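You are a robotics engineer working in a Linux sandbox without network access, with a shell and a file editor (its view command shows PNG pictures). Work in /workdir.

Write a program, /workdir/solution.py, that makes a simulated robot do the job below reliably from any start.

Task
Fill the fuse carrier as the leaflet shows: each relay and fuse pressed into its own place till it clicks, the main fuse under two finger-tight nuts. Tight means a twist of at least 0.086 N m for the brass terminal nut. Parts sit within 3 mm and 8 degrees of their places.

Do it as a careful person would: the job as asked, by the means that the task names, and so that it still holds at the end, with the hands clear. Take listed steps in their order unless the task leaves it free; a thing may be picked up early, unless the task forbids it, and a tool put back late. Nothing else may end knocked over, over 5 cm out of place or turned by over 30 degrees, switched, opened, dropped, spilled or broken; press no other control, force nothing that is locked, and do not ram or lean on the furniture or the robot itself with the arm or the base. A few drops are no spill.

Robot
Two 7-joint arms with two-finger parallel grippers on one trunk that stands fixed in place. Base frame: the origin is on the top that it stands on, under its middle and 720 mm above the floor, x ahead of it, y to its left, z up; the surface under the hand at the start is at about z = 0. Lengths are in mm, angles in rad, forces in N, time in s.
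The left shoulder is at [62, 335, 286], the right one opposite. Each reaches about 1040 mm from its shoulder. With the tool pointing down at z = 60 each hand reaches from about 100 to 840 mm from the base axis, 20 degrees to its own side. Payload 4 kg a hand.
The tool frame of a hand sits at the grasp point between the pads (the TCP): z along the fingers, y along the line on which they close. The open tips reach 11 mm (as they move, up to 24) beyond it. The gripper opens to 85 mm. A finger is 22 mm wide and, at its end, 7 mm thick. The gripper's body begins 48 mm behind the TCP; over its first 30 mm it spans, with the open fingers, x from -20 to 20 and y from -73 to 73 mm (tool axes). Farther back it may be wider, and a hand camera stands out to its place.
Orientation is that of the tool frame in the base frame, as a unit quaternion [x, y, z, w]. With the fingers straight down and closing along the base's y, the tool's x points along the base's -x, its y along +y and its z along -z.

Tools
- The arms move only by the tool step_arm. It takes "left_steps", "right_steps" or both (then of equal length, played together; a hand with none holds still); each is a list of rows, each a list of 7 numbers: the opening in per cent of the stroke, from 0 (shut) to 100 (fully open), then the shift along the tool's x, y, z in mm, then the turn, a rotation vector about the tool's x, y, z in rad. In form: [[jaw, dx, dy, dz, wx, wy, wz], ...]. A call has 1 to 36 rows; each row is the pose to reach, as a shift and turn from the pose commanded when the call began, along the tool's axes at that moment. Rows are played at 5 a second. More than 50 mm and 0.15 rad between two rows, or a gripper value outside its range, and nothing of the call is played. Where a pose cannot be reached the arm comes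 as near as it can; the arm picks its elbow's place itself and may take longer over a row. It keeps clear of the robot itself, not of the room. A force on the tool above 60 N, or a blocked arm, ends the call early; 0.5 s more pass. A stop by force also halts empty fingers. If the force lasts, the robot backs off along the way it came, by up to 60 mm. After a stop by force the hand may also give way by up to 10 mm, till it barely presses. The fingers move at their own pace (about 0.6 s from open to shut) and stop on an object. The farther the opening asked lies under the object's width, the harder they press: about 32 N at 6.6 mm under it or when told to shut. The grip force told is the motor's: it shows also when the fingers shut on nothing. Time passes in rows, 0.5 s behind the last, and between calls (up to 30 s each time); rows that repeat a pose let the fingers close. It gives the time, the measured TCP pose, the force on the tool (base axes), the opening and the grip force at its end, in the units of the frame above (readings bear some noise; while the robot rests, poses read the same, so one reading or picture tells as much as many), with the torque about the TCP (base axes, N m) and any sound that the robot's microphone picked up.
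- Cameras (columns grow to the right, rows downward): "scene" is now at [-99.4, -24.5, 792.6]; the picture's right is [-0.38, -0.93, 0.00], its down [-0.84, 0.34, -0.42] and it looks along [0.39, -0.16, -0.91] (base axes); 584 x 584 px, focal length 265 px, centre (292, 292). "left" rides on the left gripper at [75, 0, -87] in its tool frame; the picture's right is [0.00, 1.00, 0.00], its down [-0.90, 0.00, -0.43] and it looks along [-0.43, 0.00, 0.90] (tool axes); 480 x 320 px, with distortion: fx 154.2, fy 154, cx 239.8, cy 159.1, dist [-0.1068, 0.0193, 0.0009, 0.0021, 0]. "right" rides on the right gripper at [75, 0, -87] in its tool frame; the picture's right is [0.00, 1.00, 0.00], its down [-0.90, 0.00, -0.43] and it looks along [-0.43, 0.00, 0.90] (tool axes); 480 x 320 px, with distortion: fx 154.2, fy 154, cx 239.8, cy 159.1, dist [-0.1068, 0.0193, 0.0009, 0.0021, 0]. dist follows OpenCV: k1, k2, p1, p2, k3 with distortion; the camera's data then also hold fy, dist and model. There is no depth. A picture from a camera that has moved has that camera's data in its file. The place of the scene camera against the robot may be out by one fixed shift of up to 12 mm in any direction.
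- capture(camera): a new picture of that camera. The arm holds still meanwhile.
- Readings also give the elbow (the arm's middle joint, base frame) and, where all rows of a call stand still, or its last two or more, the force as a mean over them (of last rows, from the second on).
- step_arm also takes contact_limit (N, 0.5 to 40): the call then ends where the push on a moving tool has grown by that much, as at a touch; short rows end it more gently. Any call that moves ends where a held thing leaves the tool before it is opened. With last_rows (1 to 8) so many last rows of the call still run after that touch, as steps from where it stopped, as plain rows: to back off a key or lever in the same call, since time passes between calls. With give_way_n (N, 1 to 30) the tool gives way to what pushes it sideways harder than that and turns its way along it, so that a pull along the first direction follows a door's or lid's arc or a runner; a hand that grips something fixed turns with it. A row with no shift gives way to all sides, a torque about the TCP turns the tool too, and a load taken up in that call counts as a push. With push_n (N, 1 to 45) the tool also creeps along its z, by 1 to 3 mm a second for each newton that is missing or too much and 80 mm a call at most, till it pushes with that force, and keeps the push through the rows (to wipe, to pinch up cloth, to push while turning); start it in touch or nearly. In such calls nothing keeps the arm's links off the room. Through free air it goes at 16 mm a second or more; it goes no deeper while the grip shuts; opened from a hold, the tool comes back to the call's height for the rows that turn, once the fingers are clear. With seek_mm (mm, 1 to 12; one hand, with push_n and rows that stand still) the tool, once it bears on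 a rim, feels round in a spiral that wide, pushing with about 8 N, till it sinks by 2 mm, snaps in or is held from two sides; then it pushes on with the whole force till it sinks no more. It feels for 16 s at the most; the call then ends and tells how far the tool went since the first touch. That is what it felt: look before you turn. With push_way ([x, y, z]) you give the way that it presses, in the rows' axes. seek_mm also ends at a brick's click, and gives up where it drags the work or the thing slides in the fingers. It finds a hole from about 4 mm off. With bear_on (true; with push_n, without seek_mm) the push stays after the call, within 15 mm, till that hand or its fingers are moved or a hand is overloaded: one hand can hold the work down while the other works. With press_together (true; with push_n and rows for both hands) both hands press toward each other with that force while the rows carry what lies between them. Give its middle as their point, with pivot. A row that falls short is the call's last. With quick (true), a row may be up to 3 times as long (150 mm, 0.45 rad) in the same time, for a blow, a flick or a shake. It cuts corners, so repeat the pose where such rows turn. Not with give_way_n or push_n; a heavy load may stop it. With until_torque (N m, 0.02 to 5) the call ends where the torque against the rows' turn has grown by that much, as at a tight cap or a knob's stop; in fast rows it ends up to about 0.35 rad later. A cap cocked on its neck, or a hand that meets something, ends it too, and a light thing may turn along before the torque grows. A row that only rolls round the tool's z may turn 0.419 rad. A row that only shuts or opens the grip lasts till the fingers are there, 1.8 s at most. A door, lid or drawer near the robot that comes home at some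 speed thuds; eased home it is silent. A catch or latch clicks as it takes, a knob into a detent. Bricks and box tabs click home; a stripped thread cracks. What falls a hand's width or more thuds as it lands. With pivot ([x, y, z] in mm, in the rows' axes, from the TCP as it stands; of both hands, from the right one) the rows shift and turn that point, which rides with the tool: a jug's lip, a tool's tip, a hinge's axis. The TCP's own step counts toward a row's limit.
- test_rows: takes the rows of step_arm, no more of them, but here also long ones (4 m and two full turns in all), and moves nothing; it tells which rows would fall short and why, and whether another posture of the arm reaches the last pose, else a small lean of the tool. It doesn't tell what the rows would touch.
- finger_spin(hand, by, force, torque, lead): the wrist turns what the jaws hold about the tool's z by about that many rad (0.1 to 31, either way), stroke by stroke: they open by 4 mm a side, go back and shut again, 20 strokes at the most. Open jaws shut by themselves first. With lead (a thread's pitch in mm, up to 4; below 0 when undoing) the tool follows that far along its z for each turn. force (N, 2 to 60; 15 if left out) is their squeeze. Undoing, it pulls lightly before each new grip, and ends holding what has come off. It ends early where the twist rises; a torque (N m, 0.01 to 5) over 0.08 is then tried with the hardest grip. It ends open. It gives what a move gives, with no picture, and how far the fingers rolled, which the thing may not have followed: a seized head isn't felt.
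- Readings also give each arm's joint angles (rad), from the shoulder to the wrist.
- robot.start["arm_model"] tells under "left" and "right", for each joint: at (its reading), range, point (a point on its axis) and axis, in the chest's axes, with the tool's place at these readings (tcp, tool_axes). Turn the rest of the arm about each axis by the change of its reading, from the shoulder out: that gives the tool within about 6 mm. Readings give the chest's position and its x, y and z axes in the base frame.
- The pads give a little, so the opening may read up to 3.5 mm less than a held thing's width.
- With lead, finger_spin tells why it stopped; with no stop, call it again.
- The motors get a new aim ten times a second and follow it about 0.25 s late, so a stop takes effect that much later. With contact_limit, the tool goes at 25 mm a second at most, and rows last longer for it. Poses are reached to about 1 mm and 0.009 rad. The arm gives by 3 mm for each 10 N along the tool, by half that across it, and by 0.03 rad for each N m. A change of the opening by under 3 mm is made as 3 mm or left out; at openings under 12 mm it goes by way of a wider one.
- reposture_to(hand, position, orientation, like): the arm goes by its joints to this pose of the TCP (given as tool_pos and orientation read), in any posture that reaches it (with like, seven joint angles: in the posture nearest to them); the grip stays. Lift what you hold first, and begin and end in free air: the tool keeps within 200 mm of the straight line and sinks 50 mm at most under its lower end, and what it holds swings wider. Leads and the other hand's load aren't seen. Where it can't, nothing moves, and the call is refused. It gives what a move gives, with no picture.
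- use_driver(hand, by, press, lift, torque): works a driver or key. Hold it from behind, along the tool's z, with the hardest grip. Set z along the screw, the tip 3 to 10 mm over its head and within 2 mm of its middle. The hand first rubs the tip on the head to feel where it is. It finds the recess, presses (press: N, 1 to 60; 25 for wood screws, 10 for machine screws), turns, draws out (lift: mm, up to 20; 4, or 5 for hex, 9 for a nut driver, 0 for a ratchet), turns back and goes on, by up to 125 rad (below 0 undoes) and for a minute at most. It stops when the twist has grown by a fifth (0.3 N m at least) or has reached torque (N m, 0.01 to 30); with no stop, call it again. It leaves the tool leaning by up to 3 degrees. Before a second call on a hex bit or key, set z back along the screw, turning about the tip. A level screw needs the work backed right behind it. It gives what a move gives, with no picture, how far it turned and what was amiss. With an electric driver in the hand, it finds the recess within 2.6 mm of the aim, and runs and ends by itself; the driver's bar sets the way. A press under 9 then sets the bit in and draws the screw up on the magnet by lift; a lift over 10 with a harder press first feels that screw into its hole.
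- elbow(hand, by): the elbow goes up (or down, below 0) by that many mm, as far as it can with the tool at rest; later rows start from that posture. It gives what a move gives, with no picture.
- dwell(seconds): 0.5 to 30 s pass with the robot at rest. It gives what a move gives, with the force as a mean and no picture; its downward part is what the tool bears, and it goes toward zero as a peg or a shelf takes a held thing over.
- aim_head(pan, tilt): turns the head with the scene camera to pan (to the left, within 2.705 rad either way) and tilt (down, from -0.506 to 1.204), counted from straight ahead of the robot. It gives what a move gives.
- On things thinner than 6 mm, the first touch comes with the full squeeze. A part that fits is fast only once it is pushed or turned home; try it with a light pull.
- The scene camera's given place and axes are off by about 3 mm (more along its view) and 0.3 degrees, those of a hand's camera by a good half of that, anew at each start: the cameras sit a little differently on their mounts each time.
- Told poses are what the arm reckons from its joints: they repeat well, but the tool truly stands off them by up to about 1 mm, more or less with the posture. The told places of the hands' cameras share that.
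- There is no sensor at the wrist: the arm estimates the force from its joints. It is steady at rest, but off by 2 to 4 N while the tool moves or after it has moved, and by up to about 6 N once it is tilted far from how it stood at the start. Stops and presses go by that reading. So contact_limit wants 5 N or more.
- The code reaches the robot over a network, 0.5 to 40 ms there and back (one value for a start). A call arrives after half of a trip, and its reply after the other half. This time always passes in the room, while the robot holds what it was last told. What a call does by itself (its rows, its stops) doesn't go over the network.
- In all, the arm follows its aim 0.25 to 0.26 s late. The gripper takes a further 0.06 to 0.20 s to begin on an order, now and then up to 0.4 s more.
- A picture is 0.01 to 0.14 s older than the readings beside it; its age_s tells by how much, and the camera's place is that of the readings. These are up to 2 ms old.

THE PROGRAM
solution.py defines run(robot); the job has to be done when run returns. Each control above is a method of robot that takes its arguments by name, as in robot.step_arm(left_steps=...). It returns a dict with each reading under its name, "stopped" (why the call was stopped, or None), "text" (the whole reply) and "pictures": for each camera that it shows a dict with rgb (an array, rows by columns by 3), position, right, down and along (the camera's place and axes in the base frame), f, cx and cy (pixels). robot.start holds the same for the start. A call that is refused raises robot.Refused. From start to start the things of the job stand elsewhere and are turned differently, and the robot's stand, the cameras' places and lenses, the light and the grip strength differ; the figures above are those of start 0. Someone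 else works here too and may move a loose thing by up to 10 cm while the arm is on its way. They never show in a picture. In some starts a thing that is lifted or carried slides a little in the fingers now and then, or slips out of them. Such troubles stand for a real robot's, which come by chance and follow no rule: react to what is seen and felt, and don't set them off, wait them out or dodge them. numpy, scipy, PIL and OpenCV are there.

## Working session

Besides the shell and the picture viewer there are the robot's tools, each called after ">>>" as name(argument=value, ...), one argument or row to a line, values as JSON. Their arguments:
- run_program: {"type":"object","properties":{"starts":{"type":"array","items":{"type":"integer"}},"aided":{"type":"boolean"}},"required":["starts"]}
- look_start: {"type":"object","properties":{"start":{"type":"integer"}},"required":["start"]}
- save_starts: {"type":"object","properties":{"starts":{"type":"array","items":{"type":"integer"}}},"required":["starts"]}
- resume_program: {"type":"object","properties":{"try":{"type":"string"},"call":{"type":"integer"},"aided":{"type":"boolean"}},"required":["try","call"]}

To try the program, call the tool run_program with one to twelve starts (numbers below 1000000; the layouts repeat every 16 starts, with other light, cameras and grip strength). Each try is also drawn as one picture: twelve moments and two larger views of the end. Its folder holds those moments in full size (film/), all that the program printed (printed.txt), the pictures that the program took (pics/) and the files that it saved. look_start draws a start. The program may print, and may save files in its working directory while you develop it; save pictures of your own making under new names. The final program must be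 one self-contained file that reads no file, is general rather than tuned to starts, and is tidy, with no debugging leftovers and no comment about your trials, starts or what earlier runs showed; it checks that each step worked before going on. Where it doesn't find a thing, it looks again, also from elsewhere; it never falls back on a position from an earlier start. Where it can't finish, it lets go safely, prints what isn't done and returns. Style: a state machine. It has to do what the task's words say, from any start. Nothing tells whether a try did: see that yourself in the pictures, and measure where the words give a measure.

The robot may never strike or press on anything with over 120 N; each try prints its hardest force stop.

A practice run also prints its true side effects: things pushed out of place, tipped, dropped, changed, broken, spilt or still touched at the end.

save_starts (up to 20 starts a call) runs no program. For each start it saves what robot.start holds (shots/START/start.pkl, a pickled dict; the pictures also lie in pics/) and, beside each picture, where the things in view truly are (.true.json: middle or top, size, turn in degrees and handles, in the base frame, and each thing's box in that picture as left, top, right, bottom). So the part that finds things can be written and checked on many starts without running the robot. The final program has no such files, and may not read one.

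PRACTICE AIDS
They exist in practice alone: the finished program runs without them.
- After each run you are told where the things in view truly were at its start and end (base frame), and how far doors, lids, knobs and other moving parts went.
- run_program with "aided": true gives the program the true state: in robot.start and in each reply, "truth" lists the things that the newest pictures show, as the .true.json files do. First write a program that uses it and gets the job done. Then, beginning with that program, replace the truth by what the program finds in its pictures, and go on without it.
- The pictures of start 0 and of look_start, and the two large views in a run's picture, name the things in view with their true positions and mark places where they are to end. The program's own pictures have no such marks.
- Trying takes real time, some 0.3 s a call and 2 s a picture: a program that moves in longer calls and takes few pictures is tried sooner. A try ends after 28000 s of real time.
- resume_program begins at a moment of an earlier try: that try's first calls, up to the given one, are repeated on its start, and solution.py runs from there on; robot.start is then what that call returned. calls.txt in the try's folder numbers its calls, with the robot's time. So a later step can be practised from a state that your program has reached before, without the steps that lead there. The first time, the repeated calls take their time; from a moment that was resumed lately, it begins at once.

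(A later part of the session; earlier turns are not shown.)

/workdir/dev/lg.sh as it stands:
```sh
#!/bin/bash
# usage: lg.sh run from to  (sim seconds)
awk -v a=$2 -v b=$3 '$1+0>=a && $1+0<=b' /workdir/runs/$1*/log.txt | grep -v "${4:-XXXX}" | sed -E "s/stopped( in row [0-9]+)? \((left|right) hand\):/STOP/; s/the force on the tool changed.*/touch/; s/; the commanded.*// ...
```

```bash
cd /workdir && cat src/60_job.py
```

```text
# ---------------------------------------------------------------- the job

MOST_TROUBLES = 12          # in one step
MOST_STATES = 200
PRESS_FORCES = (14.0, 20.0, 26.0, 32.0)
RESTING_FORCE = 4.0
SEAT_PLAY = 1.5             # how closely a held part's height is known
THREAD_PITCH = 1.25
MOST_STROKES = 75


class Job:
    """The state machine. Each state is a method that returns the next state, or None at the end."""

    def __init__(self, robot):
        self.rig = Rig(robot)
        self.room, self.arms = self.rig.room, self.rig.arms
        self.search = self.planner = None
        self.to_do = list(range(len(LEAFLET)))
        self.step = None
        self.thing = None           # the part that the step works on
        self.grasp = None           # how it is held
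        self.move = None            # the planned move that puts it home
        self.meeting = None
        self.goal = None            # the tool's pose at that move's end, as seen from near
        self.thread_left = None     # how far a nut that is on its stud still has to go down
        self.attempt = None         # the arm and the pose that are being tried
        self.misses = 0             # what has gone amiss since the part was taken up
        self.troubles = self.states = 0
        self.looks = 0              # places searched in this step
        self.blanks = 0             # close looks in this step that showed no part
        self.rounds = 0

    def run(self):
        state = self.survey
        while state:
            self.states += 1
            try:
                state = state()
                if self.states > MOST_STATES and state not in (None, self.give_up, self.next_step, self.finish):
                    state = self.give_up
            except Trouble as trouble:
                print(f"{self.title(self.step)}: {trouble}")
                self.troubles, self.misses = self.troubles + 1, self.misses + 1
                state = self.recover

    @staticmethod
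    def title(step):
        if step is None:
            return "looking round"
        kind, colour, x, y = LEAFLET[step]
        return f"{colour} {kind.name} for ({x:.0f}, {y:.0f})"

    @property
    def holder(self):
        return next((arm for arm in self.arms if arm.load), None)

    def go(self, move):
        """Brings an arm to the start of a move; empty fingers take their opening first."""
        self.attempt = (move.arm, move.tool)
        if not move.arm.load:
            move.arm.move(opening=move.opening)
        move.arm.travel(move.station)

    # ------------------------------------------------ getting to know the room

    def survey(self):
        """Finds the bench, the carrier, the leaflet and the rack with the head's camera."""
        room, rig = self.room, self.rig
        if self.troubles:
            rig.call("aim_head", pan=0.35 * (self.troubles % 3 - 1), tilt=1.1)
            for arm in self.arms:
                arm.make_way([block(250, 0, 250, 100 + 40 * self.troubles, 0, 900)], 30)
        view = rig.view((rig.robot.capture(camera="scene") if self.troubles else rig.robot.start)["pictures"]["scene"])
        room.bench = find_bench(view)
        room.carrier = None if room.bench is None else find_carrier(view, room.bench)
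        room.leaflet = None if room.carrier is None else find_leaflet(view, room)
        if room.leaflet is None:
            raise Trouble("the carrier and its leaflet don't show")
        room.rack = find_rack([view], room.carrier)
        return self.calibrate

    def calibrate(self):
        """Each hand looks at the carrier from three sides; that fixes the carrier and the cameras' mounts."""
        room, pictures, fits = self.room, [], []
        for arm in self.arms:
            arm.mount_error = np.eye(4)
            posture, views = overhead_posture(arm, room), []
            for roll in np.array([2.1, 0, -2.1]) * math.copysign(1, arm.joints[6]):
                arm.travel(Station(arm, None, np.append(posture[:6], roll)[None, None], np.zeros(1)))
                arm.move(opening=FULL_GAP, hold=2)
                pictures.append((arm, arm.picture(), dict(self.rig.readings)))
                views.append(self.rig.view(pictures[-1][1], arm))
            sightings = [openings_in(view, room.carrier, 30) for view in views]
            if sorted(len(points) for points, _ in sightings)[1] < 8:
                raise Trouble(f"the {arm.hand} camera doesn't make out the carrier's sockets")
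            carrier, arm.mount_error = fit_carrier(views, sightings, room.carrier, (20, 20, 0.7, 0.002, 0.002, 0.1),
                                                   (2, 2, 3, 0.005, 0.005, 0.005))
            fits.append(carrier)
        carrier = between(*fits, 0.5)
        carrier = pose((*carrier[:2, 3], CARRIER_HEIGHT), turn(Z * turn_of(carrier[:3, :3])[2]))
        shift = carrier[:3, 3] - room.carrier[:3, 3]
        room.bench, room.carrier, room.leaflet = room.bench + shift[:2], carrier, moved(room.leaflet, shift)
        rack = find_rack([self.rig.view_as_at(*picture) for picture in pictures], carrier)
        room.rack = rack if rack is not None or room.rack is None else moved(room.rack, shift)
        self.search = Search(room)
        for picture in pictures:
            self.search.note(self.rig.view_as_at(*picture))
        return self.next_step

    # ------------------------------------------------ finding and taking up a part

    def next_step(self):
        self.troubles = self.states = self.looks = self.blanks = 0
        self.attempt = self.thread_left = None
        self.rig.clicked = False
        if not self.to_do:
            self.step = None
            return self.check_all
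        self.step = self.to_do.pop(0)
        self.planner = Planner(self.rig, self.step)
        return self.find

    def find(self):
        """Chooses a loose part of the step's sort, or else looks at one more stretch of the bench."""
        sort, wanted = LEAFLET[self.step][:2], self.room.wanted()
        things = [thing for thing in self.room.loose if thing.sort == sort] or [
            thing for thing in self.room.loose
            if sort in thing.others and (thing.sort not in wanted or thing.examined <= self.looks // 12)]
        if things:
            self.thing = max(things, key=lambda thing: thing.merit - 0.2 * thing.failures)
            return self.inspect
        self.looks += 1
        station = self.planner.lookout(*self.search.target(), whim=min(self.looks / 10, 3))
        if station:
            self.go_and_look(station)
            self.search.note(station.arm.look())
        return self.find

    def go_and_look(self, station):
        self.attempt = (station.arm, station.poses[-1])
        station.arm.travel(station)
        station.arm.move(opening=FULL_GAP, hold=2)
        self.attempt = None

    def inspect(self):
        """Looks at the chosen part from close by, from two sides; after a failure or in doubt, from new ones."""
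        thing, room = self.thing, self.room
        whim, aslant = min(1.5 * (thing.failures + self.blanks), 4), thing.examined and room.in_doubt(thing)
        move = self.planner.pick(thing) if thing.kind is self.planner.kind and not (whim or aslant) else None
        in_sight = (move and room.hidden(thing.middle, move.station.poses[0]) < 0.3
                    and hand_clearance(move.station.poses[0], FULL_GAP, self.planner.fixed) > 3)
        station = move.station if in_sight else self.planner.lookout(thing.middle, 185, whim + aslant, aslant)
        thing.failures += 1
        if not station:
            room.loose.remove(thing)
            raise Trouble("no hand gets near enough to look")
        self.go_and_look(station)
        views = station.arm.look_twice(thing.middle)
        room.forget_doubles(thing)
        self.thing = found = examine(views, thing, room)
        room.loose.remove(thing)
        if found:
            found.examined, found.failures, found.shade = thing.examined + 1, thing.failures - 1, thing.shade
            if found.colour in PLAIN:
                self.settle_colour(judge_shade(views, found))
            room.loose.append(found)
        else:
            self.blanks += 1
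            self.search.miss(thing.middle, 0.7 ** self.blanks)
        self.search.note(views[0])
        if found not in room.loose or found.kind is not self.planner.kind:
            return self.find
        return self.inspect if room.in_doubt(found) else self.pick if found.sort == LEAFLET[self.step][:2] else self.find

    def settle_colour(self, votes):
        """Calls a relay grey or black by all its votes. The longer the step's sort is missed, the likelier that is."""
        self.thing.shade += votes
        leaning = self.looks / 5 * {"grey": 1, "black": -1}.get(LEAFLET[self.step][1], 0)
        colour = PLAIN[self.thing.shade + min(max(leaning, -5), 5) > 0]
        if (RELAY, colour) in self.room.wanted():
            self.thing.colour = colour

    def pick(self):
        """Takes the part up from above."""
        thing = self.thing
        move = self.planner.pick(thing) if thing.failures % 4 < 3 else None
        thing.failures += 1
        if not move:
            return self.drag
        arm = move.arm
        self.go(move)
        arm.close_on(move.tool, move.grasp)
        self.room.loose.remove(thing)
        self.grasp, self.misses = move.grasp, 0
        arm.take(thing, thing.frame)
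        if not arm.lift_off():
            arm.load = None
            self.room.loose.append(thing)
            raise Trouble("it sticks")
        self.attempt = None
        arm.withdraw()
        return self.carry

    def drag(self):
        """Slides a part that can't be gripped where it lies into the open, under the shut finger tips."""
        move = self.planner.dragging(self.thing)
        if not move:
            raise Trouble("there is no room to take it")
        arm, (above, start, end, away) = move.arm, move.station.poses
        self.go(move)
        arm.retreat = [above]
        if not arm.move(backed(start, -8), pace=5, contact_limit=6) or apart(arm.tool, start)[0] > 8:
            raise Trouble("the finger tips don't meet the part")
        shift = end[:3, 3] - start[:3, 3]
        arm.retreat = [away]
        arm.push(6, moved(arm.aim, shift), hold=2, pace=2.5)
        arm.withdraw()
        self.attempt, self.thing.frame = None, moved(self.thing.frame, shift)
        return self.inspect

    # ------------------------------------------------ bringing it to its place

    def carry(self):
        """Decides whether the hand can put the part home, hands it over, or lays it down to take it anew."""
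        arm = self.holder
        grasp = self.grasp = Grasp(inverse(arm.grip), arm.gap, rough=self.grasp.rough, margin=0.05)
        if self.misses >= 2:
            return self.park
        self.move = self.planner.seating(arm, grasp)
        if self.move:
            return self.line_up
        for self.move in itertools.islice(self.planner.take_overs(arm, grasp), 0, 12, 4):
            self.meeting = self.planner.meeting(arm, grasp, self.move)
            if self.meeting:
                return self.hand_over
        return self.park

    def measure_grip(self, views):
        """Brings the held part's place in the fingers up to date."""
        arm = self.holder
        arm.take(self.thing, held_frame(views, self.thing, arm.tool, arm.gap))

    def hand_over(self):
        """The other hand takes the part by its top."""
        giver, (giving, taking), thing = self.holder, self.meeting, self.thing
        taker = giver.other
        giver.travel(giving)
        taker.move(opening=self.move.grasp.width + 14)
        taker.travel(taking, alone=True)
        self.measure_grip([giver.look(), taker.look()])
        held = Grasp(inverse(giver.grip), giver.gap, margin=0.05)
        for move in self.planner.take_overs(giver, held):
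            tool = thing.frame @ move.grasp.tool
            distance, angle = apart(tool, taking.poses[-1])
            if distance < 20 and angle < 0.4 and taker.can_go_to(tool):
                break
        else:
            self.misses += 0.5
            return self.carry
        taker.close_on(tool, move.grasp)
        taker.retreat, giver.load, self.grasp = [], None, move.grasp
        giver.retreat = [backed(giver.aim, STAND_OFF)]
        giver.move(opening=held.width + 11, hold=2)
        taker.take(thing, thing.frame)
        giver.withdraw()
        self.measure_grip([taker.look(), giver.look()])
        return self.carry

    def park(self):
        """Lays the part on a free spot."""
        move = self.planner.parking(self.holder, self.grasp)
        if not move:
            raise Trouble("there is no spot to lay it down")
        self.lay_down(move)
        return self.inspect

    def lay_down(self, move):
        arm = move.arm
        self.go(move)
        arm.retreat = [arm.aim]
        arm.move(moved(move.tool, -Z), pace=6, contact_limit=6)
        self.thing.failures = 0
        self.room.loose.append(self.thing)
        arm.let_go(move.opening)

    def shift_seen(self, view, point):
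        """How far the carrier shows aside from where it is thought to be at a point; that varies with the posture."""
        carrier = self.room.carrier
        view.free &= 1 - view.cover(self.room.fitted_solids() + self.thing.solids(), 1)
        seen = fit_carrier([view], [openings_in(view, carrier, 0)], carrier, (1.2, 1.2, 0.3, 0, 0, 0.006), np.zeros(6))[0]
        return (apply(seen @ inverse(carrier), point) - point) * (1, 1, 0)

    def line_up(self):
        """Over the place, measures the part in the fingers and the carrier, and comes down to just over the rim."""
        arm, move = self.holder, self.move
        self.go(move)
        arm.move(hold=2)
        view = arm.look()
        self.measure_grip([view])
        if self.thing.colour in PLAIN:
            self.settle_colour(judge_print(view, self.thing))
        if self.thing.sort != LEAFLET[self.step][:2]:
            return self.park
        self.goal = moved(move.frame, self.shift_seen(view, move.frame[:3, 3])) @ inverse(arm.grip)
        distance, angle = apart(self.goal, move.tool)
        if distance > 6 or angle > 0.1:
            self.misses += 0.5
            return self.carry
        arm.retreat = [moved(self.goal, Z * OVER_RIM), arm.aim]
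        arm.trim(moved(self.goal, Z * (self.thing.kind.entry + 8)))
        return {MAIN: self.lay_on_studs, NUT: self.set_on_stud}.get(self.thing.kind, self.press_home)

    # ------------------------------------------------ fitting it

    def height(self):
        """How far the held part still is over its seat."""
        return self.move.arm.tool[2, 3] - self.goal[2, 3]

    def lower(self):
        """Goes straight down till the part touches."""
        arm = self.move.arm
        arm.move(moved(arm.aim, -Z * (self.height() + 3)), pace=2, contact_limit=6)

    def settle(self, height):
        """Lowers the part over studs to under a height, feeling for the way where it catches."""
        self.lower()
        for _ in range(2):
            if self.height() > height:
                self.move.arm.push(10, seek_mm=4)
                self.lower()
        if self.height() > height:
            raise Trouble(f"it stays {self.height():.0f} mm over its seat")

    def press_till_click(self, feel):
        """Pushes down ever harder till a click comes or the part is at the bottom; then eases off, for the arm is a spring.

        A part that stays up may feel for its way: at once if it doesn't give at all, else in the end.
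        """
        arm, heights = self.move.arm, [self.height()]
        for force in PRESS_FORCES:
            arm.push(force, hold=4)
            heights.append(self.height())
            on_rim = heights[-1] > max(self.thing.kind.entry - 2.5, heights[0] - 0.7)
            at_bottom = heights[-2] - 0.4 < heights[-1] < SEAT_PLAY
            if self.rig.clicked or at_bottom or feel and on_rim and self.misses < 1:
                break
        if feel and not self.rig.clicked and self.height() > SEAT_PLAY:
            arm.push(PRESS_FORCES[-1], seek_mm=4)
        arm.push(RESTING_FORCE, hold=5)

    def press_home(self):
        """Pushes a relay or fuse into its socket. One that goes in without a click is pressed once more, let free."""
        self.lower()
        self.press_till_click(feel=True)
        if not self.rig.clicked and self.height() > SEAT_PLAY:
            raise Trouble(f"no click, {self.height():.0f} mm over the seat")
        self.move.arm.let_go(self.move.opening)
        return self.done if self.rig.clicked else self.press_on_top

    def press_on_top(self):
        """Feels with the shut finger tips for a part that stands in its socket, and pushes it home or takes it out again."""
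        move = self.planner.pressing()
        if not move:
            return self.find
        self.move, self.goal, arm = move, move.tool, move.arm
        self.go(move)
        arm.retreat = [moved(move.tool, Z * OVER_RIM), arm.aim]
        arm.reach(arm.retreat[0], pace=8, contact_limit=10)
        self.lower()
        there = self.height() > -SEAT_PLAY
        if there:
            self.press_till_click(feel=False)
            self.thing.frame = moved(move.frame, Z * max(self.height(), 0))
        arm.withdraw()
        if self.rig.clicked or not there:
            return self.done if self.rig.clicked else self.find
        self.room.loose.append(self.thing)
        self.troubles += 1
        return self.pick

    def lay_on_studs(self):
        """Lowers the main fuse over both studs."""
        self.settle(4.5)
        self.move.arm.let_go(self.move.opening)
        return self.done

    def set_on_stud(self):
        """Lowers a nut till it sits on its stud's thread."""
        self.settle(2.7)
        if self.height() < -4:
            raise Trouble("the nut goes down beside its stud")
        self.thread_left = THREAD_LENGTH
        self.move.arm.let_go(self.move.opening)
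        return self.tighten

    def tighten(self):
        """Turns the nut down, a sixth of a turn with each stroke, till it is tight.

        A nut that still turns lies flat between the pads. A tight one stays, and its corners wedge them apart:
        that takes some 0.25 N m, well over what is asked, and shows in the gap.
        """
        move = self.planner.wrenching()
        if not move:
            raise Trouble("there is no room to turn the nut")
        arm, firm = move.arm, 0
        self.go(move)
        arm.move(hold=2)
        shift = self.shift_seen(arm.look(), move.frame[:3, 3])
        tool, stud = moved(move.tool, shift), move.frame[:3, 3] + shift
        arm.retreat = [moved(tool, Z * OVER_RIM), arm.aim]
        arm.reach(arm.retreat[0])
        arm.reach(swing_of(tool, stud, self.thread_left)[-1], pace=5, contact_limit=10)
        for _ in range(MOST_STROKES):
            gaps = arm.wrench(swing_of(tool, stud, self.thread_left))
            firm = firm + 1 if min(gaps) > 11 and WEDGED_GAP < max(gaps) < 16 else 0
            if firm >= 3 and self.thread_left < 2.5:
                arm.let_go(move.opening)
                return self.done
            if max(gaps) < 11 and self.thread_left == 0:
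                self.thread_left = None
                self.search.miss(stud)
                raise Trouble("the nut isn't on its stud")
            sunk = -1.5 if max(gaps) > 16 else 1.5 if min(gaps) < 11 else THREAD_PITCH / 6
            self.thread_left = float(np.clip(self.thread_left - sunk, 0, 15))
        self.troubles += 4
        raise Trouble("the nut doesn't get tight")

    def done(self):
        self.room.fitted[self.step] = Thing(*LEAFLET[self.step][:2], self.room.place(self.step))
        return self.next_step

    # ------------------------------------------------ when things go wrong, and the end

    def recover(self):
        """Gets the hands into free air and takes the step up again where it stands."""
        if self.troubles > MOST_TROUBLES + 4:
            return self.report
        if self.attempt:
            self.planner.shun(*self.attempt)
            self.attempt = None
        in_socket = False
        for arm in self.arms:
            if arm.load and (arm.gap < 5 or self.rig.clicked):
                in_socket = apart(arm.tool @ arm.grip, self.room.place(self.step))[0] < 30
                arm.load = None
                self.search.miss(arm.tool[:3, 3], 0 if self.rig.clicked else 1)
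            if arm.retreat and not arm.load and arm.opening < 5:
                arm.move(opening=arm.gap + 8)
            arm.withdraw()
        if self.rig.clicked and self.step is not None:
            return self.done
        if self.troubles > MOST_TROUBLES:
            return self.give_up
        if self.step is None:
            return self.check_all if self.search else self.survey
        if in_socket and self.thing.kind not in (MAIN, NUT):
            return self.press_on_top
        return self.carry if self.holder else self.find if self.thread_left is None else self.tighten

    def give_up(self):
        """Lays down what is held, on a free spot or else on whatever lies under it, and leaves the step undone."""
        arm = self.holder
        move = arm and self.troubles < MOST_TROUBLES + 3 and self.planner.parking(arm, self.grasp)
        if move:
            self.lay_down(move)
        elif arm:
            arm.load, arm.retreat = None, [arm.aim]
            arm.move(moved(arm.aim, -Z * arm.aim[2, 3]), pace=10, contact_limit=6)
            arm.let_go(arm.gap + 12)
        return self.finish if self.step is None else self.next_step

    def check_all(self):
        """Looks the carrier over. Steps that were left undone, or whose sockets show empty, get another round."""
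        station = self.planner.lookout(apply(self.room.carrier, Y * 25), 200)
        if station:
            self.go_and_look(station)
            empty = openings_in(station.arm.look(), self.room.carrier, 0)[0][:, :2]
            for step, (kind, _, *place) in enumerate(LEAFLET):
                if kind in (RELAY, BLADE) and np.count_nonzero(np.abs(empty - place).max(axis=1) < 9) > 1:
                    self.room.fitted.pop(step, None)
        self.rounds += 1
        self.to_do = [step for step in range(len(LEAFLET)) if step not in self.room.fitted and self.rounds < 2]
        return self.next_step if self.to_do else self.finish

    def finish(self):
        """Takes the hands clear of the work."""
        for arm in self.arms:
            arm.make_way(self.room.furniture(), 150)
        return self.report

    def report(self):
        missing = [self.title(step) for step in range(len(LEAFLET)) if step not in self.room.fitted]
        print("Not done: " + "; ".join(missing) if missing else "The carrier is filled.")


def run(robot):
    Job(robot).run()
```

```bash
cd /workdir && cat src/45_arm.py
```

```text
# ---------------------------------------------------------------- moving the arms

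# Balls that enclose an arm: shares of the upper arm and forearm, and places in the tool frame, with their radii.
UPPER_BALLS = np.array([(0.45, 58), (0.6, 58), (0.74, 58), (0.87, 58), (1.0, 62)])
FORE_BALLS = np.array([(0.25, 52), (0.5, 48), (0.75, 48), (1.0, 52)])
WRIST_BALLS = np.array([(0, 0, -255, 48), (0, 0, -200, 50), (30, 0, -175, 42)], float)
HAND_BALLS = np.array([(0, 0, -120, 60), (86, 0, -97, 29), (-40, 0, -100, 28), (0, 45, -62, 41), (0, -45, -62, 41),
                       (0, 32, -25, 32), (0, -32, -25, 32), (0, 20, 8, 25), (0, -20, 8, 25), (0, 0, 28, 33)], float)
BALL_RADII = np.concatenate([UPPER_BALLS[:, 1], FORE_BALLS[:, 1], WRIST_BALLS[:, 3], HAND_BALLS[:, 3]])
LINKS = slice(0, len(BALL_RADII) - len(HAND_BALLS))
HAND = slice(LINKS.stop, None)
TRAVEL_MARGIN = 14.0
LOW, MIDDLING, HIGH = 320, 450, 620     # ceilings for the tool on its way
NUT_WIDTH = 14.5
WEDGED_GAP = 13.9           # the pads on a nut's flats stand closer than this
PULL_FORCE = 29.0


def travel_cost(a, b):
    """About the time for a move by the joints."""
    span = np.abs(a - b)
    return 0.7 * span.max(axis=-1) + 0.1 * span.sum(axis=-1)


def joint_path(a, b):
    """Postures along a move by the joints, close enough for no part of the arm to jump."""
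    return np.linspace(a, b, math.ceil(np.abs(b - a) @ (14, 14, 11, 11, 6, 6, 2)) + 2)


def shortened(waypoints, free):
    """A path without the waypoints that it can do without, and with the others drawn in."""
    for _ in range(3):
        i = 1
        while i < len(waypoints) - 1:
            before, after = waypoints[i - 1], waypoints[i + 1]
            inward = 0.7 * waypoints[i] + 0.15 * (before + after)
            if free(before, after):
                del waypoints[i]
                continue
            if free(before, inward) and free(inward, after):
                waypoints[i] = inward
            i += 1
    return waypoints


class Station:
    """The postures in which an arm can go straight through some poses, each row with its cost."""

    def __init__(self, arm, poses, postures, costs):
        self.arm, self.poses, self.postures, self.costs = arm, poses, postures, costs

    def __bool__(self):
        return len(self.costs) > 0

    def costs_from(self, joints):
        return self.costs + travel_cost(joints[..., None, :], self.postures[:, 0])

    def cost(self):
        return self.costs_from(self.arm.joints).min()

    def only(self, rows):
        return Station(self.arm, self.poses, self.postures[rows], self.costs[rows])


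class Arm:
    """One arm with its hand, its camera and what it holds."""

    def __init__(self, rig, hand):
        self.rig, self.hand = rig, hand
        self.chain = Chain(rig.readings["arm_model"][hand], np.array(rig.readings["chest position"]))
        self.side = np.sign(self.chain.shoulder[1])
        self.aim, self.opening = self.tool, self.gap
        self.mount_error = np.eye(4)
        self.load = None            # the thing that it holds
        self.grip = None            # that thing's frame in the tool frame
        self.retreat = []           # the poses by which it draws back while it is among things
        self.top_colour = None      # the bench's colour as its camera shows it
        self.random = np.random.default_rng(0)

    def reading(self, name):
        return np.array(self.rig.readings[f"{self.hand}_{name}"], float)

    @property
    def tool(self):
        return pose(self.reading("tool_pos"), Rotation.from_quat(self.reading("orientation")).as_matrix())

    @property
    def joints(self):
        return self.reading("joint angles")

    @property
    def gap(self):
        return float(np.clip(self.reading("finger_gap"), 0, FULL_GAP))

    @property
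    def other(self):
        return next(arm for arm in self.rig.arms if arm is not self)

    # ------------------------------------------------ its shape

    def balls(self, joints):
        elbow, wrist, tcp, rotation = (part[:, None] for part in self.chain.forward(joints))
        riding = np.vstack([WRIST_BALLS, HAND_BALLS])[:, :3] @ rotation[:, 0].transpose(0, 2, 1) + tcp
        upper = self.chain.shoulder + UPPER_BALLS[:, :1] * (elbow - self.chain.shoulder)
        return np.concatenate([upper, elbow + FORE_BALLS[:, :1] * (wrist - elbow), riding], axis=1)

    def solids(self, joints=None):
        """The links and the hand as they stand, or would in a posture."""
        elbow, wrist, tcp, rotation = (part[0] for part in self.chain.forward(self.joints if joints is None else joints))
        tool = self.tool if joints is None else pose(tcp, rotation)
        upper, fore = unit(elbow - self.chain.shoulder), unit(wrist - elbow)
        links = [rod(self.chain.shoulder + 40 * upper, elbow + 50 * upper, 60),
                 rod(elbow - 45 * fore, wrist + 45 * fore, 52),
                 disc(0, 0, 50, -self.chain.hand - 45, -145).placed(tool),
                 block(35, 0, 35, 46, -190, -150).placed(tool)]
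        return links + placed(hand_solids(round(self.gap)), tool)

    @staticmethod
    def own_room(balls):
        """How far the hand stays from its own upper arm."""
        spans = np.linalg.norm(balls[:, HAND, None] - balls[:, None, :len(UPPER_BALLS)], axis=-1)
        return (spans - BALL_RADII[HAND, None] - UPPER_BALLS[:, 1]).min(axis=(1, 2))

    def clearance(self, joints, bulk, which=slice(None)):
        """How far the arm stays from the solids and from itself, in each of a stack of postures."""
        balls = self.balls(joints)
        return np.minimum((bulk.distance(balls[:, which]) - BALL_RADII[which]).min(axis=1), self.own_room(balls))

    # ------------------------------------------------ planning

    def discomfort(self, joints):
        """The cost of postures near a joint's end or a singularity, flipped, low, high, far across or behind."""
        slack = self.chain.slack(joints)
        cost = 3 * np.maximum(0.4 - slack, 0).sum(axis=1) + 4 * np.maximum(0.35 - np.abs(joints[:, 5]), 0)
        cost += 2 * np.maximum(0.2 - np.abs(joints[:, 1]), 0) + 6 * np.maximum(0.6 - joints[:, 3], 0)
        elbow, wrist, tcp, _ = self.chain.forward(joints)
        cost += 1.5 * (joints[:, 5] < 0) + np.maximum(np.abs(joints[:, 0]) - 1.6, 0)
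        cost += np.maximum(tcp[:, 2] - 420, 0) / 50 + np.maximum(-tcp[:, 0], 0) / 60
        cost += np.maximum(480 - elbow[:, 2], 0) / 150 + np.maximum(-self.side * wrist[:, 1] - 150, 0) / 250
        return np.where((slack.min(axis=1) > 0.03) & (joints[:, 3] > 0.25), cost, np.inf)

    def station(self, poses, bulk=None):
        """The ways to stand at the first of some poses so that straight moves reach the others."""
        postures, costs = None, None
        for tool in reversed(poses):
            joints = self.chain.postures(tool)
            if not len(joints):
                return Station(self, poses, np.zeros((0, len(poses), 7)), np.zeros(0))
            cost = self.discomfort(joints)
            if bulk is not None:
                room = self.clearance(joints, bulk, LINKS)
                cost = np.where(room > 4, cost + np.maximum(30 - room, 0) / 20, np.inf)
            if postures is None:
                postures, costs = joints[:, None], cost
            else:
                jump = (np.abs(joints[:, None] - postures[:, 0]) * (1, 1, 1, 1, 1, 1, 0.3)).max(axis=-1)
                nearest = jump.argmin(axis=1)
                jump = jump.min(axis=1)
                costs = np.where(jump < 0.7, np.maximum(costs[nearest], cost) + jump, np.inf)
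                postures = np.concatenate([joints[:, None], postures[nearest]], axis=1)
        return Station(self, poses, postures, costs).only(np.isfinite(costs))

    def can_go_to(self, target):
        """Whether a short straight move keeps the links off the room and off the other arm."""
        station = self.station([self.aim, target], Bulk(self.rig.room.solids() + self.other.solids()))
        return bool(station) and np.abs(station.postures[:, 0] - self.joints).max(axis=1).min() < 0.3

    def room_table(self, joints, bulk, ceiling):
        """All the distances that a stack of postures has to keep. Under a lower ceiling the tool stays over the bench."""
        balls, tcp = self.balls(joints), self.chain.forward(joints)[2]
        room = bulk.distances(balls).reshape(*balls.shape[:2], -1) - BALL_RADII[:, None]
        room = np.c_[room.reshape(len(joints), -1), self.own_room(balls), ceiling - tcp[:, 2]]
        if ceiling < HIGH:
            low, high = self.rig.room.bench
            room = np.c_[room, tcp[:, :2] - low - 60, high - 150 - tcp[:, :2]]
        return room

    def route(self, goal, bulk, ceiling):
        """Waypoints of a free path by the joints, or None. Two trees of postures grow till they meet.

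        What is closer than the margin at either end may only fall back from there.
        """
        ends = np.array([self.joints, goal])
        at_ends = self.room_table(ends, bulk, ceiling)

        def free(a, b):
            path = joint_path(a, b)
            away = np.abs(path - ends[:, None]).max(axis=2, keepdims=True)
            needed = np.minimum((at_ends[:, None] - 2 + 15 * away).min(axis=0), TRAVEL_MARGIN)
            return bool((self.room_table(path, bulk, ceiling) >= needed).all())

        if free(*ends):
            return list(ends)
        trees = [[[ends[0]]], [[ends[1]]]]
        for count in range(500):
            spread = min(0.2 + count / 300, 1.0) * np.array([1, 1, 1, 1, 1, 1, 0.4])
            aim = self.random.normal(ends[0] + self.random.uniform(-0.2, 1.2) * (ends[1] - ends[0]), spread)
            aim = np.clip(aim, self.chain.range[:, 0] + 0.12, self.chain.range[:, 1] - 0.12)
            branches = []
            for tree, reach in zip(trees[::1 - 2 * (count % 2)], (0.5, 9)):
                branch = tree[travel_cost(np.array([branch[-1] for branch in tree]), aim).argmin()]
                aim = branch[-1] + (aim - branch[-1]) * min(1, reach / np.abs(aim - branch[-1]).max())
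                if not free(branch[-1], aim):
                    break
                tree.append(branch + [aim])
                branches.append(tree[-1])
            else:
                first, second = branches[::1 - 2 * (count % 2)]
                return shortened(first + second[-2::-1], free)
        return None

    def obstacles(self):
        room = self.rig.room
        parts = [Solid(thing.frame, np.ptp(thing.kind.corners, axis=0) / 2) for thing in [*room.loose, *room.fitted.values()]]
        return Bulk(room.bounds() + room.fixtures() + room.berth() + room.bumps + self.other.solids() + parts)

    # ------------------------------------------------ moving

    def repose(self, joints):
        """Moves by the joints, and tells whether it came to that posture.

        What the robot refuses is done in halves, and at last on a straight line.
        """
        _, _, tcp, rotation = (part[0] for part in self.chain.forward(joints))
        try:
            self.rig.call("reposture_to", hand=self.hand, position=tcp.tolist(), like=joints.tolist(),
                          orientation=Rotation.from_matrix(rotation).as_quat().tolist())
            self.aim = pose(tcp, rotation)
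        except Refusal:
            if np.abs(joints - self.joints).max() > 0.6:
                return self.repose((self.joints + joints) / 2) and self.repose(joints)
            self.move(pose(tcp, rotation))
        short = np.linalg.norm(self.tool[:3, 3] - tcp)
        if self.rig.stopped or short > 10:
            self.aim = self.tool
            self.check_hold()
            if "blocked" in str(self.rig.stopped):
                self.note_bump(joints)
            raise Trouble(f"the {self.hand} arm ended {short:.0f} mm from its aim: {self.rig.stopped}")
        self.check_hold()
        return np.abs(self.joints - joints).max() < 0.55

    def note_bump(self, goal):
        """Marks the space just ahead of the elbow and the wrist, on their way to a posture, as taken."""
        for now, soon in self.chain.forward(np.linspace(self.joints, goal, 50)[:2])[:2]:
            x, y, z = now + 130 * unit(soon - now)
            self.rig.room.bumps.append(disc(x, y, 70, z - 90, z + 90))

    def follow(self, waypoints):
        """Moves through postures, in stretches over which the tool keeps near a straight line. Tells whether it got through."""
        for path in map(joint_path, waypoints, waypoints[1:]):
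            tcp, i = self.chain.forward(path)[2], 0
            while i < len(path) - 1:
                for j in range(len(path) - 1, i, -1):
                    stray = np.linalg.norm(tcp[i:j + 1] - np.linspace(tcp[i], tcp[j], j - i + 1), axis=1).max()
                    if stray < 150 and tcp[i:j + 1, 2].min() > min(tcp[i, 2], tcp[j, 2]) - 30:
                        break
                if not self.repose(path[j]):
                    return False
                i = j
        return True

    def make_way(self, solids, wanted):
        """Draws back toward its own side, so that some solids have the wanted room or as much as may be."""
        bulk, avoid, now = self.obstacles(), Bulk(solids), self.joints
        room = self.clearance(now, avoid)[0]
        if room > wanted / 2:
            return
        goals = []
        for azimuth, radius, height in self.random.uniform((-0.1, 280, -60), (1.6, 560, 160), (14, 3)):
            offset = (radius * math.cos(azimuth), self.side * radius * math.sin(azimuth), height)
            goals.append(self.chain.postures(pose(self.chain.shoulder + offset, DOWN)))
        goals = np.vstack(goals)
        goals[:, 6] = np.clip(now[6], -2.5, 2.5)
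        goals = goals[np.argsort(travel_cost(goals, now))[:400]]
        goals = np.vstack([now + share * (goals - now) for share in (0.35, 0.65, 1)])
        rooms = self.clearance(goals, avoid)
        costs = self.discomfort(goals) + travel_cost(goals, now) + np.maximum(wanted - rooms, 0) / 12
        costs[(rooms < max(room, 0) + 10) | (self.clearance(goals, bulk) < 30)] = np.inf
        for row in np.argsort(costs)[:30:10]:
            waypoints = np.isfinite(costs[row]) and self.route(goals[row], bulk, MIDDLING if self.load else HIGH)
            if waypoints and self.follow(waypoints):
                return

    def fits_beside(self, postures, bulk):
        """Whether the arm keeps off some solids in a stack of postures, be it narrowly with its hand."""
        _, _, tcp, rotation = self.chain.forward(postures[0])
        return (self.clearance(postures, bulk, LINKS).min() > 10
                and hand_clearance(pose(tcp[0], rotation[0]), self.gap, bulk, 9) > 8)

    def travel(self, station, alone=False):
        """Goes through free air to a station's first pose, a load as low as may be.

        The other arm makes way unless it has to stay.
        """
        for attempt, (share, ceiling) in enumerate(((0, LOW), (0, MIDDLING), (0, MIDDLING), (0.1, MIDDLING),
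                                                    (0.25, MIDDLING), (0, HIGH), (0.1, HIGH), (0.5, HIGH))):
            if attempt == 2 and not self.load:
                self.make_way(self.other.solids(), 200)
            crowded = self.clearance(station.postures[:, 0], Bulk(self.other.solids()), LINKS) < 15
            afar = np.abs(station.postures[:, 0] - self.joints).max(axis=1) > 0.3
            order = np.argsort(station.costs_from(self.joints) + afar + crowded * (9 if alone else 1))
            postures = station.postures[order[int(share * len(order))]]
            if not alone:
                swept = [*np.linspace(self.joints, postures[0], 7)[0 if self.load else 4:], postures[-1]]
                self.other.make_way([solid for joints in swept for solid in self.solids(joints)], 150 if self.load else 80)
            if self.fits_beside(postures, Bulk(self.other.solids())):
                waypoints = self.route(postures[0], self.obstacles(), ceiling if self.load else HIGH)
                if waypoints and self.follow(waypoints):
                    return
        raise Trouble(f"the {self.hand} arm finds no free way")

    def play(self, steps, **options):
        """Goes through pairs of an opening and a pose. Tells whether the call was stopped."""
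        back, (self.opening, target) = inverse(self.aim), steps[-1]
        rows = [[100 * opening / FULL_GAP, *(back @ tool)[:3, 3].tolist(), *turn_of((back @ tool)[:3, :3]).tolist()]
                for opening, tool in steps]
        self.rig.call("step_arm", **{f"{self.hand}_steps": rows}, **options)
        strayed = self.rig.stopped or "push_n" in options or apart(self.tool, target)[0] > 12
        self.aim = self.tool if strayed else target
        self.check_hold()
        return bool(self.rig.stopped)

    def move(self, target=None, opening=None, pace=40.0, hold=1, **options):
        """Moves the tool on a straight line and holds it there for some rows. Tells whether that was stopped."""
        opening = self.opening if opening is None else float(min(opening, FULL_GAP))
        target = self.aim if target is None else target
        distance, angle = apart(self.aim, target)
        count = min(math.ceil(max(distance / pace, angle / 0.13)), 32) or 1
        shares = np.minimum(np.arange(1, count + hold + 1) / count, 1)
        return self.play([(opening, between(self.aim, target, share)) for share in shares], **options)

    def reach(self, target, slack=3.0, **options):
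        """A straight move that has to arrive."""
        self.move(target, **options)
        distance, angle = apart(self.tool, target)
        if distance > slack or angle > slack / 60:
            raise Trouble(f"the {self.hand} hand ended {distance:.0f} mm from its aim: {self.rig.stopped}")

    def trim(self, target):
        """Goes gently to a pose and takes out what the tool falls short of it."""
        self.reach(target, pace=6, hold=2, contact_limit=10)
        for _ in range(2):
            error = target[:3, 3] - self.tool[:3, 3]
            if np.linalg.norm(error) > 0.45:
                self.move(moved(self.aim, error), hold=2)

    def push(self, force, target=None, hold=9, **options):
        """Presses straight down, or with a force below zero pulls straight up."""
        self.move(target, hold=hold, push_n=abs(force), push_way=(-np.sign(force) * self.aim[2, :3]).tolist(), **options)

    def wrench(self, swing):
        """Opens, swings back through five poses, shuts, and goes through them. Gives the gaps midway and at the end.

        It ends early if the nut's corners wedge the pads apart, or squeeze them off.
        """
        gaps, wide = [], NUT_WIDTH + 8
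        back = [(wide, tool) for tool in [self.aim] + swing[-2::-1] + swing[:1]]
        for steps in (back + [(0, tool) for tool in swing[:3]], [(0, tool) for tool in swing[3:]]):
            if self.play(steps, quick=True):
                if "left the tool" not in self.rig.stopped:
                    raise Trouble(f"the stroke was stopped: {self.rig.stopped}")
                self.move(opening=wide, hold=2)
                return [NUT_WIDTH]
            gaps.append(self.gap)
            if self.gap > WEDGED_GAP:
                break
        return gaps

    def close_on(self, tool, grasp):
        """From a stand-off, goes to a grasp and shuts the fingers; they have to meet the part's width."""
        opening, self.retreat = self.opening, [self.aim]
        touched = self.move(tool, pace=6, contact_limit=8)
        short = apart(self.tool, tool)[0]
        if short > (3 if touched else 4):
            raise Trouble(f"the fingers end {short:.0f} mm short of the part: {self.rig.stopped}")
        if touched:
            self.move(moved(self.aim, 0.8 * unit(self.retreat[0][:3, 3] - tool[:3, 3])))
        self.move(opening=0, hold=2)
        gap = self.gap
        if gap < 5 or abs(gap - grasp.width) > (12 if grasp.rough else 4.6 if grasp.width == NUT.high[0] * 2 else 2.5):
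            self.move(opening=opening)
            raise Trouble(f"the fingers shut at {gap:.0f} mm, not at {grasp.width:.0f}")

    def lift_off(self):
        """Raises what it has gripped, and tells whether that came. A part that sticks is drawn out by a steady pull."""
        start = self.tool[2, 3]
        if not self.move(between(self.aim, self.retreat[0], 0.22), pace=5, contact_limit=12):
            return True
        for _ in range(10):
            self.push(-PULL_FORCE, hold=31)
            if self.tool[2, 3] > start + 25:
                return True
        return False

    def let_go(self, opening):
        self.load = None
        self.move(opening=opening, hold=2)
        self.withdraw()

    def withdraw(self):
        """Goes back out of the narrow place that the hand is in."""
        while self.retreat:
            self.move(self.retreat.pop(0), pace=25)

    def check_hold(self):
        if self.load and self.gap < 5:
            raise Trouble(f"the {self.load.name} has left the fingers")
        if self.load:
            self.load.frame = self.tool @ self.grip

    def take(self, thing, frame):
        """Notes that the shut fingers hold a part, which they have centred and squared between them."""
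        grip = inverse(self.tool) @ frame
        across = grip[:3, np.abs(grip[1, :3]).argmax()]
        grip = twisted(grip, turn_of(turn_onto(across, np.sign(across[1]) * Y)))
        grip[1, 3] -= apply(grip, (thing.kind.low + thing.kind.high) / 2)[1]
        self.load, self.grip = thing, grip
        self.check_hold()

    def picture(self):
        return self.rig.robot.capture(camera=self.hand)["pictures"][self.hand]

    def look(self):
        return self.rig.view(self.picture(), self)

    def look_twice(self, target):
        """Two views of a point, with the hand turned about its fingers between them."""
        views, bulk = [self.look()], self.obstacles()

        def room(roll):
            joints = self.joints + np.append(np.zeros(6), roll * self.chain.sign[6])
            turned = [rolled_by(self.aim, roll * share) for share in (0.33, 0.67, 1)]
            least = min(20 * self.chain.slack(joints)[6], *(hand_clearance(tool, self.gap, bulk, 8) for tool in turned))
            return least * (1 - 0.6 * self.rig.room.hidden(target, turned[-1]))

        roll = max((0.7, -0.7, 0.4, -0.4), key=room)
        self.move(rolled_by(self.aim, roll) if room(roll) > 2 else backed(self.aim, 40), hold=3)
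        return views + [self.look()]


class Rig:
    """The robot: its latest readings, its arms and the room that it knows."""

    def __init__(self, robot):
        self.robot, self.readings = robot, dict(robot.start)
        self.arms = [Arm(self, hand) for hand in HANDS]
        self.room = Room([arm.chain.shoulder for arm in self.arms])
        self.clicked = False        # whether the latest sound of a push fit was that of its going home

    @property
    def stopped(self):
        return self.readings.get("stopped")

    def call(self, name, **arguments):
        try:
            self.readings.update(getattr(self.robot, name)(**arguments))
        except self.robot.Refused as refusal:
            raise Refusal(f"{name} was refused: {refusal}") from None
        for sound in re.findall(r"snap|click|pop", " ".join(re.findall(r"heard:.*", self.readings["text"]))):
            self.clicked = sound != "pop"

    def view_as_at(self, owner, picture, readings):
        """The view of a picture that was taken at earlier readings."""
        now, self.readings = self.readings, readings
        view, self.readings = self.view(picture, owner), now
        return view

    def view(self, picture, owner=None):
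        """A picture, with what the robot hides in it marked and, once the room is known, its colours sorted."""
        view, behind = View(picture, owner.mount_error if owner else np.eye(4)), []
        load = next((arm.load for arm in self.arms if arm.load), None)
        bulky = POST[:3] + self.room.columns
        for arm in self.arms:
            solids = arm.solids()
            links, hand = (solids[:2], solids[4:-4]) if arm is owner else (solids[:4], solids[4:])
            if arm.load:
                side = apply(inverse(arm.tool), view.eye)[1]
                behind = [finger for finger, sign in zip(hand[:6], (-1, 1) * 3) if sign * side < arm.gap / 2]
            if arm is owner or arm.load:
                view.free &= 1 - view.cover([solid for solid in hand if solid not in behind], 0.5)
            bulky = bulky + links + ([] if arm is owner or arm.load else hand)
        if load:
            beside = Bulk(bulky).distances(np.linspace(view.eye, load.middle, 12)[:-1]).min(axis=0) > 18
            behind += itertools.compress(bulky, beside)
        view.free &= 1 - view.cover([solid for solid in bulky if solid not in behind], 3)
        if owner:
            view.expect(self.room, behind)
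            owner.top_colour = view.balance(view.bare, owner.top_colour)
            view.tints = Tints(view, owner.top_colour[1])
        else:
            view.balance(view.cover([block(200, 0, 200, 450, 0, 0)], 0) & view.free, None)
        return view
```

```bash
cd /workdir && W=190 dev/lg.sh 027_start71 105 200 | head -120
```

```text
 105.1 #47 s r 3 [227.6 -331.6 71.6] gap 27.9 F [-0.3 2.2 0.8] j7 0.13
 106.0 #48 s r 2 [228. -331.9 94.3] gap 27.9 F [-1.7 0.4 -1.1] j7 0.11
 107.4 #49 s r 4 [228.3 -331.6 157. ] gap 27.9 F [-0.8 2.7 -0.8] j7 0.05
 107.4 STATE done red main fuse for (0, -108) step 0 cpu 19
 107.4 STATE next_step step 0 cpu 19
 107.4 STATE find brass nut for (-25, -108) step 1 cpu 19
 107.4 STATE inspect step 1 cpu 19
 111.6 #50 R r 0 [364.2 -365.7 184.3] gap 27.9 F [-2.3 1.3 1.3] j7 0.06 span 0.36 off 0.02 dt 4.2
 113.6 #51 R l 0 [162.1 -140.2 154.5] gap 85.2 F [-1.5 -2.8 -1.1] j7 -1.41 span 0.49 off 0.01 dt 2.0
 115.5 #52 R l 0 [115.1 -121.2 98.7] gap 85.2 F [-0.8 -1.3 0.7] j7 -1.54 span 0.14 off 0.01 dt 1.9
 117.3 #53 s l 3 [114.6 -121.7 97.6] gap 85.2 F [-0.7 -1.1 1.8] j7 -1.54
 117.3 #54 look 12 left
 119.7 #55 s l 9 [114.6 -121.3 97.8] gap 85.2 F [-1.2 -3.7 1. ] j7 -0.98
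 119.7 #56 look 13 left
 119.7 examine brass nut [114.6 -121.5 5.5] -> brass nut m0.94 at [114.1 -122. 5.5] z[0.0, 0.0, 1.0] | err [0.1 0. -0.5] yaw 21.0 tilt 0
 119.7 - gone brass nut [52.3 -81.2 5.5]
 119.7 - gone black relay [43.7 -130.3 14. ]
 119.7 + new brass nut m0.93 at [51.5 -81.1 5.5] z[0.0, 0.0, 1.0] | err [0.5 0.9 -0.5] yaw 117.0 tilt 0
 119.7 + new black relay m0.62 at [44. -131.9 14. ] z[0.87, -0.5, 0.0] | err [-1. 1.1 0. ] yaw 144.0 tilt 90
 119.7 STATE pick step 1 cpu 22
 121.9 #57 s l 2 [114.6 -121.4 97.9] gap 30.7 F [-1.1 -3.8 0.9] j7 -0.98
 123.6 #58 R l 0 [114.5 -122.1 98.4] gap 30.7 F [1.2 -1.2 0. ] j7 -1.33 span 0.37 off 0.01 dt 1.7
 127.1 #59 s l 13 cl8 [113.7 -121.9 28. ] gap 30.7 F [-2.1 -1.3 2.2] j7 -1.31
 128.6 #60 s l 3 [113.6 -121.9 27.9] gap 13.3 F [-2. -1.4 2.2] j7 -1.31
 130.1 #61 s l 5 cl12 [114.3 -121.7 43.7] gap 13.3 F [-0.9 -0.4 0.2] j7 -1.32
 131.5 #62 s l 4 [114.3 -122.1 98.1] gap 13.3 F [-2. -0.8 -0.9] j7 -1.33
 131.5 STATE carry step 1 left cpu 22
 131.5 grasp w 17.0 tip [-0.5 0. -2. ] z [-0.0, 0.0, -1.0] y [-0.0, -1.0, -0.0] False
 131.5 STATE line_up step 1 left cpu 22
 131.5 grasp w 13.3 tip [-0.5 0. -2.1] z [-0.0, 0.0, -1.0] y [-0.0, -1.0, -0.0] False
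 135.2 #63 R r 0 [178. -720.1 294.4] gap 27.9 F [-0.2 3. 2.1] j7 0.08 span 1.15 off 0.02 dt 3.7
 136.1 #64 R r 0 [171.9 -729.1 276.5] gap 27.9 F [-3.1 3.2 2.5] j7 0.08 span 0.04 off 0.02 dt 0.9
 137.5 #65 R l 0 [127.4 -155.9 110.5] gap 0.0 F [-1.1 0.2 0.7] j7 -1.32 span 0.11 off 1.07 dt 1.4 STOP the held thing left the tool
 137.5 TROUBLE the brass nut has left the fingers
 137.5 STATE recover step 1 left cpu 22
 137.5 STATE find brass nut for (-25, -108) step 1 cpu 22
 137.5 STATE inspect step 1 cpu 22
 141.3 #66 R l 0 [144.7 -108.7 143.9] gap 0.0 F [-0.8 -3.7 0. ] j7 -0.91 span 0.41 off 0.01 dt 3.8
 143.4 #67 R l 0 [51.5 -83.5 98.7] gap 0.0 F [0. -1.6 1.2] j7 -0.43 span 0.48 off 0.03 dt 2.1
 145.1 #68 s l 3 [51.6 -83.5 98.8] gap 85.2 F [0. -1.8 1.2] j7 -0.43
 145.1 #69 look 14 left
 147.5 #70 s l 9 [51.5 -83.2 99.3] gap 85.2 F [-1.2 -2.4 0.5] j7 -0.98
 147.5 #71 look 15 left
 147.5 examine brass nut [51.5 -81.1 5.5] -> brass nut m0.94 at [51.7 -81.7 5.5] z[0.0, 0.0, 1.0] | err [0.7 0.3 -0.5] yaw 117.0 tilt 0
 147.5 + new brass nut m0.99 at [125.2 -148.3 5.5] z[0.0, 0.0, 1.0] | err [1.2 -0.3 -0.5] yaw 29.0 tilt 0
 147.5 STATE pick step 1 cpu 25
 149.4 #72 s l 2 [51.2 -83.3 98.9] gap 30.7 F [-1. -2.3 1.4] j7 -0.98
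 150.9 #73 R l 0 [61.3 -85.8 107.5] gap 30.7 F [-2.5 -0.1 -0.4] j7 -0.72 span 0.26 off 0.01 dt 1.5
 152.1 #74 R l 0 [51.4 -84.1 99.1] gap 30.7 F [0.4 -2.7 0.8] j7 -0.56 span 0.16 off 0.02 dt 1.2
 155.6 #75 s l 13 cl8 [51. -84.1 28.9] gap 30.7 F [0.1 -1.3 1.8] j7 -0.64
 156.9 #76 s l 3 [51. -84. 28.8] gap 13.3 F [0.1 -1.4 2.3] j7 -0.64
 158.4 #77 s l 5 cl12 [51.6 -84.5 44.3] gap 13.3 F [-0.5 -1.1 -0.8] j7 -0.62
 159.7 #78 s l 4 [51.2 -84.2 99.2] gap 13.3 F [0. -1.7 0.4] j7 -0.56
 159.7 STATE carry step 1 left cpu 25
 159.7 grasp w 17.0 tip [-0. 0.2 -1. ] z [-0.0, 0.1, -1.0] y [-1.0, -0.0, 0.0] False
 159.7 STATE line_up step 1 left cpu 25
 159.7 grasp w 13.3 tip [-0. 0.2 -1.1] z [-0.0, 0.1, -1.0] y [-1.0, -0.0, 0.0] False
 161.9 #79 R l 0 [179.9 -176.5 140.4] gap 13.3 F [-2.2 -1.6 -1. ] j7 -1.06 span 0.50 off 0.01 dt 2.2
 167.1 #80 R l 0 [221.9 -329.4 171.5] gap 12.7 F [-0.8 -1.6 -0.9] j7 -2.65 span 1.59 off 0.03 dt 5.2
 168.3 #81 s l 3 [221.9 -329.2 171.5] gap 12.7 F [-0.9 -1.7 -0.7] j7 -2.64
 168.3 #82 look 16 left
 168.3 grip moved [0. 0. -0.] turned [-0. 0. -0.] brass nut m0.94 at [221.9 -331.4 148.2] z[-0.0, -0.0, 1.0] | err [-0.1 -1.4 -1.8] yaw -60.0 tilt 5 x[-1.0, 0.0, -0.0]
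 168.3 carrier [22] [223.7 -224. 41.6] yaw -0.08 mount [0. 0. 0.] [0. 0. 0.] []
 172.2 #83 s l 15 cl10 [198.5 -329.3 99.7] gap 12.7 F [-1.5 -1.6 0. ] j7 -2.62
 173.4 #84 s l 3 [197.4 -329. 100.9] gap 12.7 F [-0.9 -2.3 0.4] j7 -2.62
 174.5 #85 s l 3 [198.6 -329.2 100.5] gap 12.7 F [-1.4 -2.3 -1.2] j7 -2.62
 174.5 STATE set_on_stud step 1 left cpu 25
 177.0 #86 s l 10 cl6 [197.8 -330. 84.9] gap 12.7 F [-2.7 -3. 4. ] j7 -2.61
 178.3 #87 s l 3 [198.2 -329.2 83.7] gap 22.3 F [-2.9 -2.5 1.4] j7 -2.61
 179.4 #88 s l 3 [197.9 -329.2 108.8] gap 22.3 F [-1. 0.5 -1.6] j7 -2.62
 180.8 #89 s l 4 [221.7 -329.2 172.2] gap 22.3 F [-0.9 -4. -1.4] j7 -2.64
 180.8 STATE tighten step 1 cpu 25
 181.8 #90 s l 2 [221.6 -329.2 172. ] gap 22.3 F [-1. -4. -1.4] j7 -2.64
 184.8 #91 R l 0 [238.9 -454.4 345.1] gap 22.3 F [-2.6 -0.7 -2.3] j7 -1.84 span 0.80 off 0.01 dt 3.0
 184.8 refused Rure_to reposture_to was refused: it found no way there; nothing moved
 186.7 #93 s l 8 [191.7 -336.3 170.5] gap 22.3 F [-0.3 -1.6 0.8] j7 -1.34 left hand out of reach, approached as far as the arm can: row 7 (row 7: the arm would meet the other arm; short by 8
 187.8 #94 s l 3 [192.1 -336.2 169.9] gap 22.3 F [-0.4 -0.7 0. ] j7 -1.34
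 187.8 #95 look 17 left
 187.8 carrier [28] [223.6 -223.8 41.5] yaw -0.19 mount [0. 0. 0.] [0. 0. 0.] []
 189.0 #96 s l 3 [192.5 -336.8 106.6] gap 22.3 F [0.2 -1.5 0.8] j7 -1.33
 189.0 TROUBLE the left hand ended 8 mm from its aim: None
 189.0 STATE recover step 1 cpu 25
 189.9 #97 s l 2 [192.7 -336.9 107.1] gap 22.3 F [0.3 -1.4 0.9] j7 -1.33
 191.2 #98 s l 4 [192.1 -335.6 170.1] gap 22.3 F [-0.2 -1.3 -1. ] j7 -1.34
 191.2 STATE tighten step 1 cpu 25
 192.2 #99 s l 2 [192.1 -335.6 170. ] gap 22.3 F [-0.2 -1.3 -0.9] j7 -1.34
 192.2 refused Rure_to reposture_to was refused: it found no way there; nothing moved
 193.2 #101 s l 2 [192.1 -335.6 170.1] gap 22.3 F [-0.2 -1.4 -1. ] j7 -1.34
 194.3 #102 s l 3 [192.1 -335.6 170.1] gap 22.3 F [-0.2 -1.4 -1. ] j7 -1.34
 194.3 #103 look 18 left
 194.3 carrier [28] [223.6 -223.8 41.5] yaw -0.18 mount [0. 0. 0.] [0. 0. 0.] []
 195.5 #104 s l 3 [192.7 -336.4 107.2] gap 22.3 F [-2. -1.2 0.2] j7 -1.33
 195.5 TROUBLE the left hand ended 9 mm from its aim: None
 195.5 STATE recover step 1 cpu 25
 196.4 #105 s l 2 [192.8 -336.4 107.3] gap 22.3 F [-2.1 -1.1 0.3] j7 -1.33
 197.7 #106 s l 4 [192.4 -335.8 170.5] gap 22.3 F [-0.3 -3.3 -1.4] j7 -1.35
 197.7 STATE tighten step 1 cpu 25
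 198.7 #107 s l 2 [192. -335.6 170. ] gap 22.3 F [0.5 -3.3 -1.4] j7 -1.35
 198.7 refused Rure_to reposture_to was refused: it found no way there; nothing moved
 199.6 #109 s l 2 [192. -335.6 170.1] gap 22.3 F [0.6 -3.4 -1.5] j7 -1.35
```

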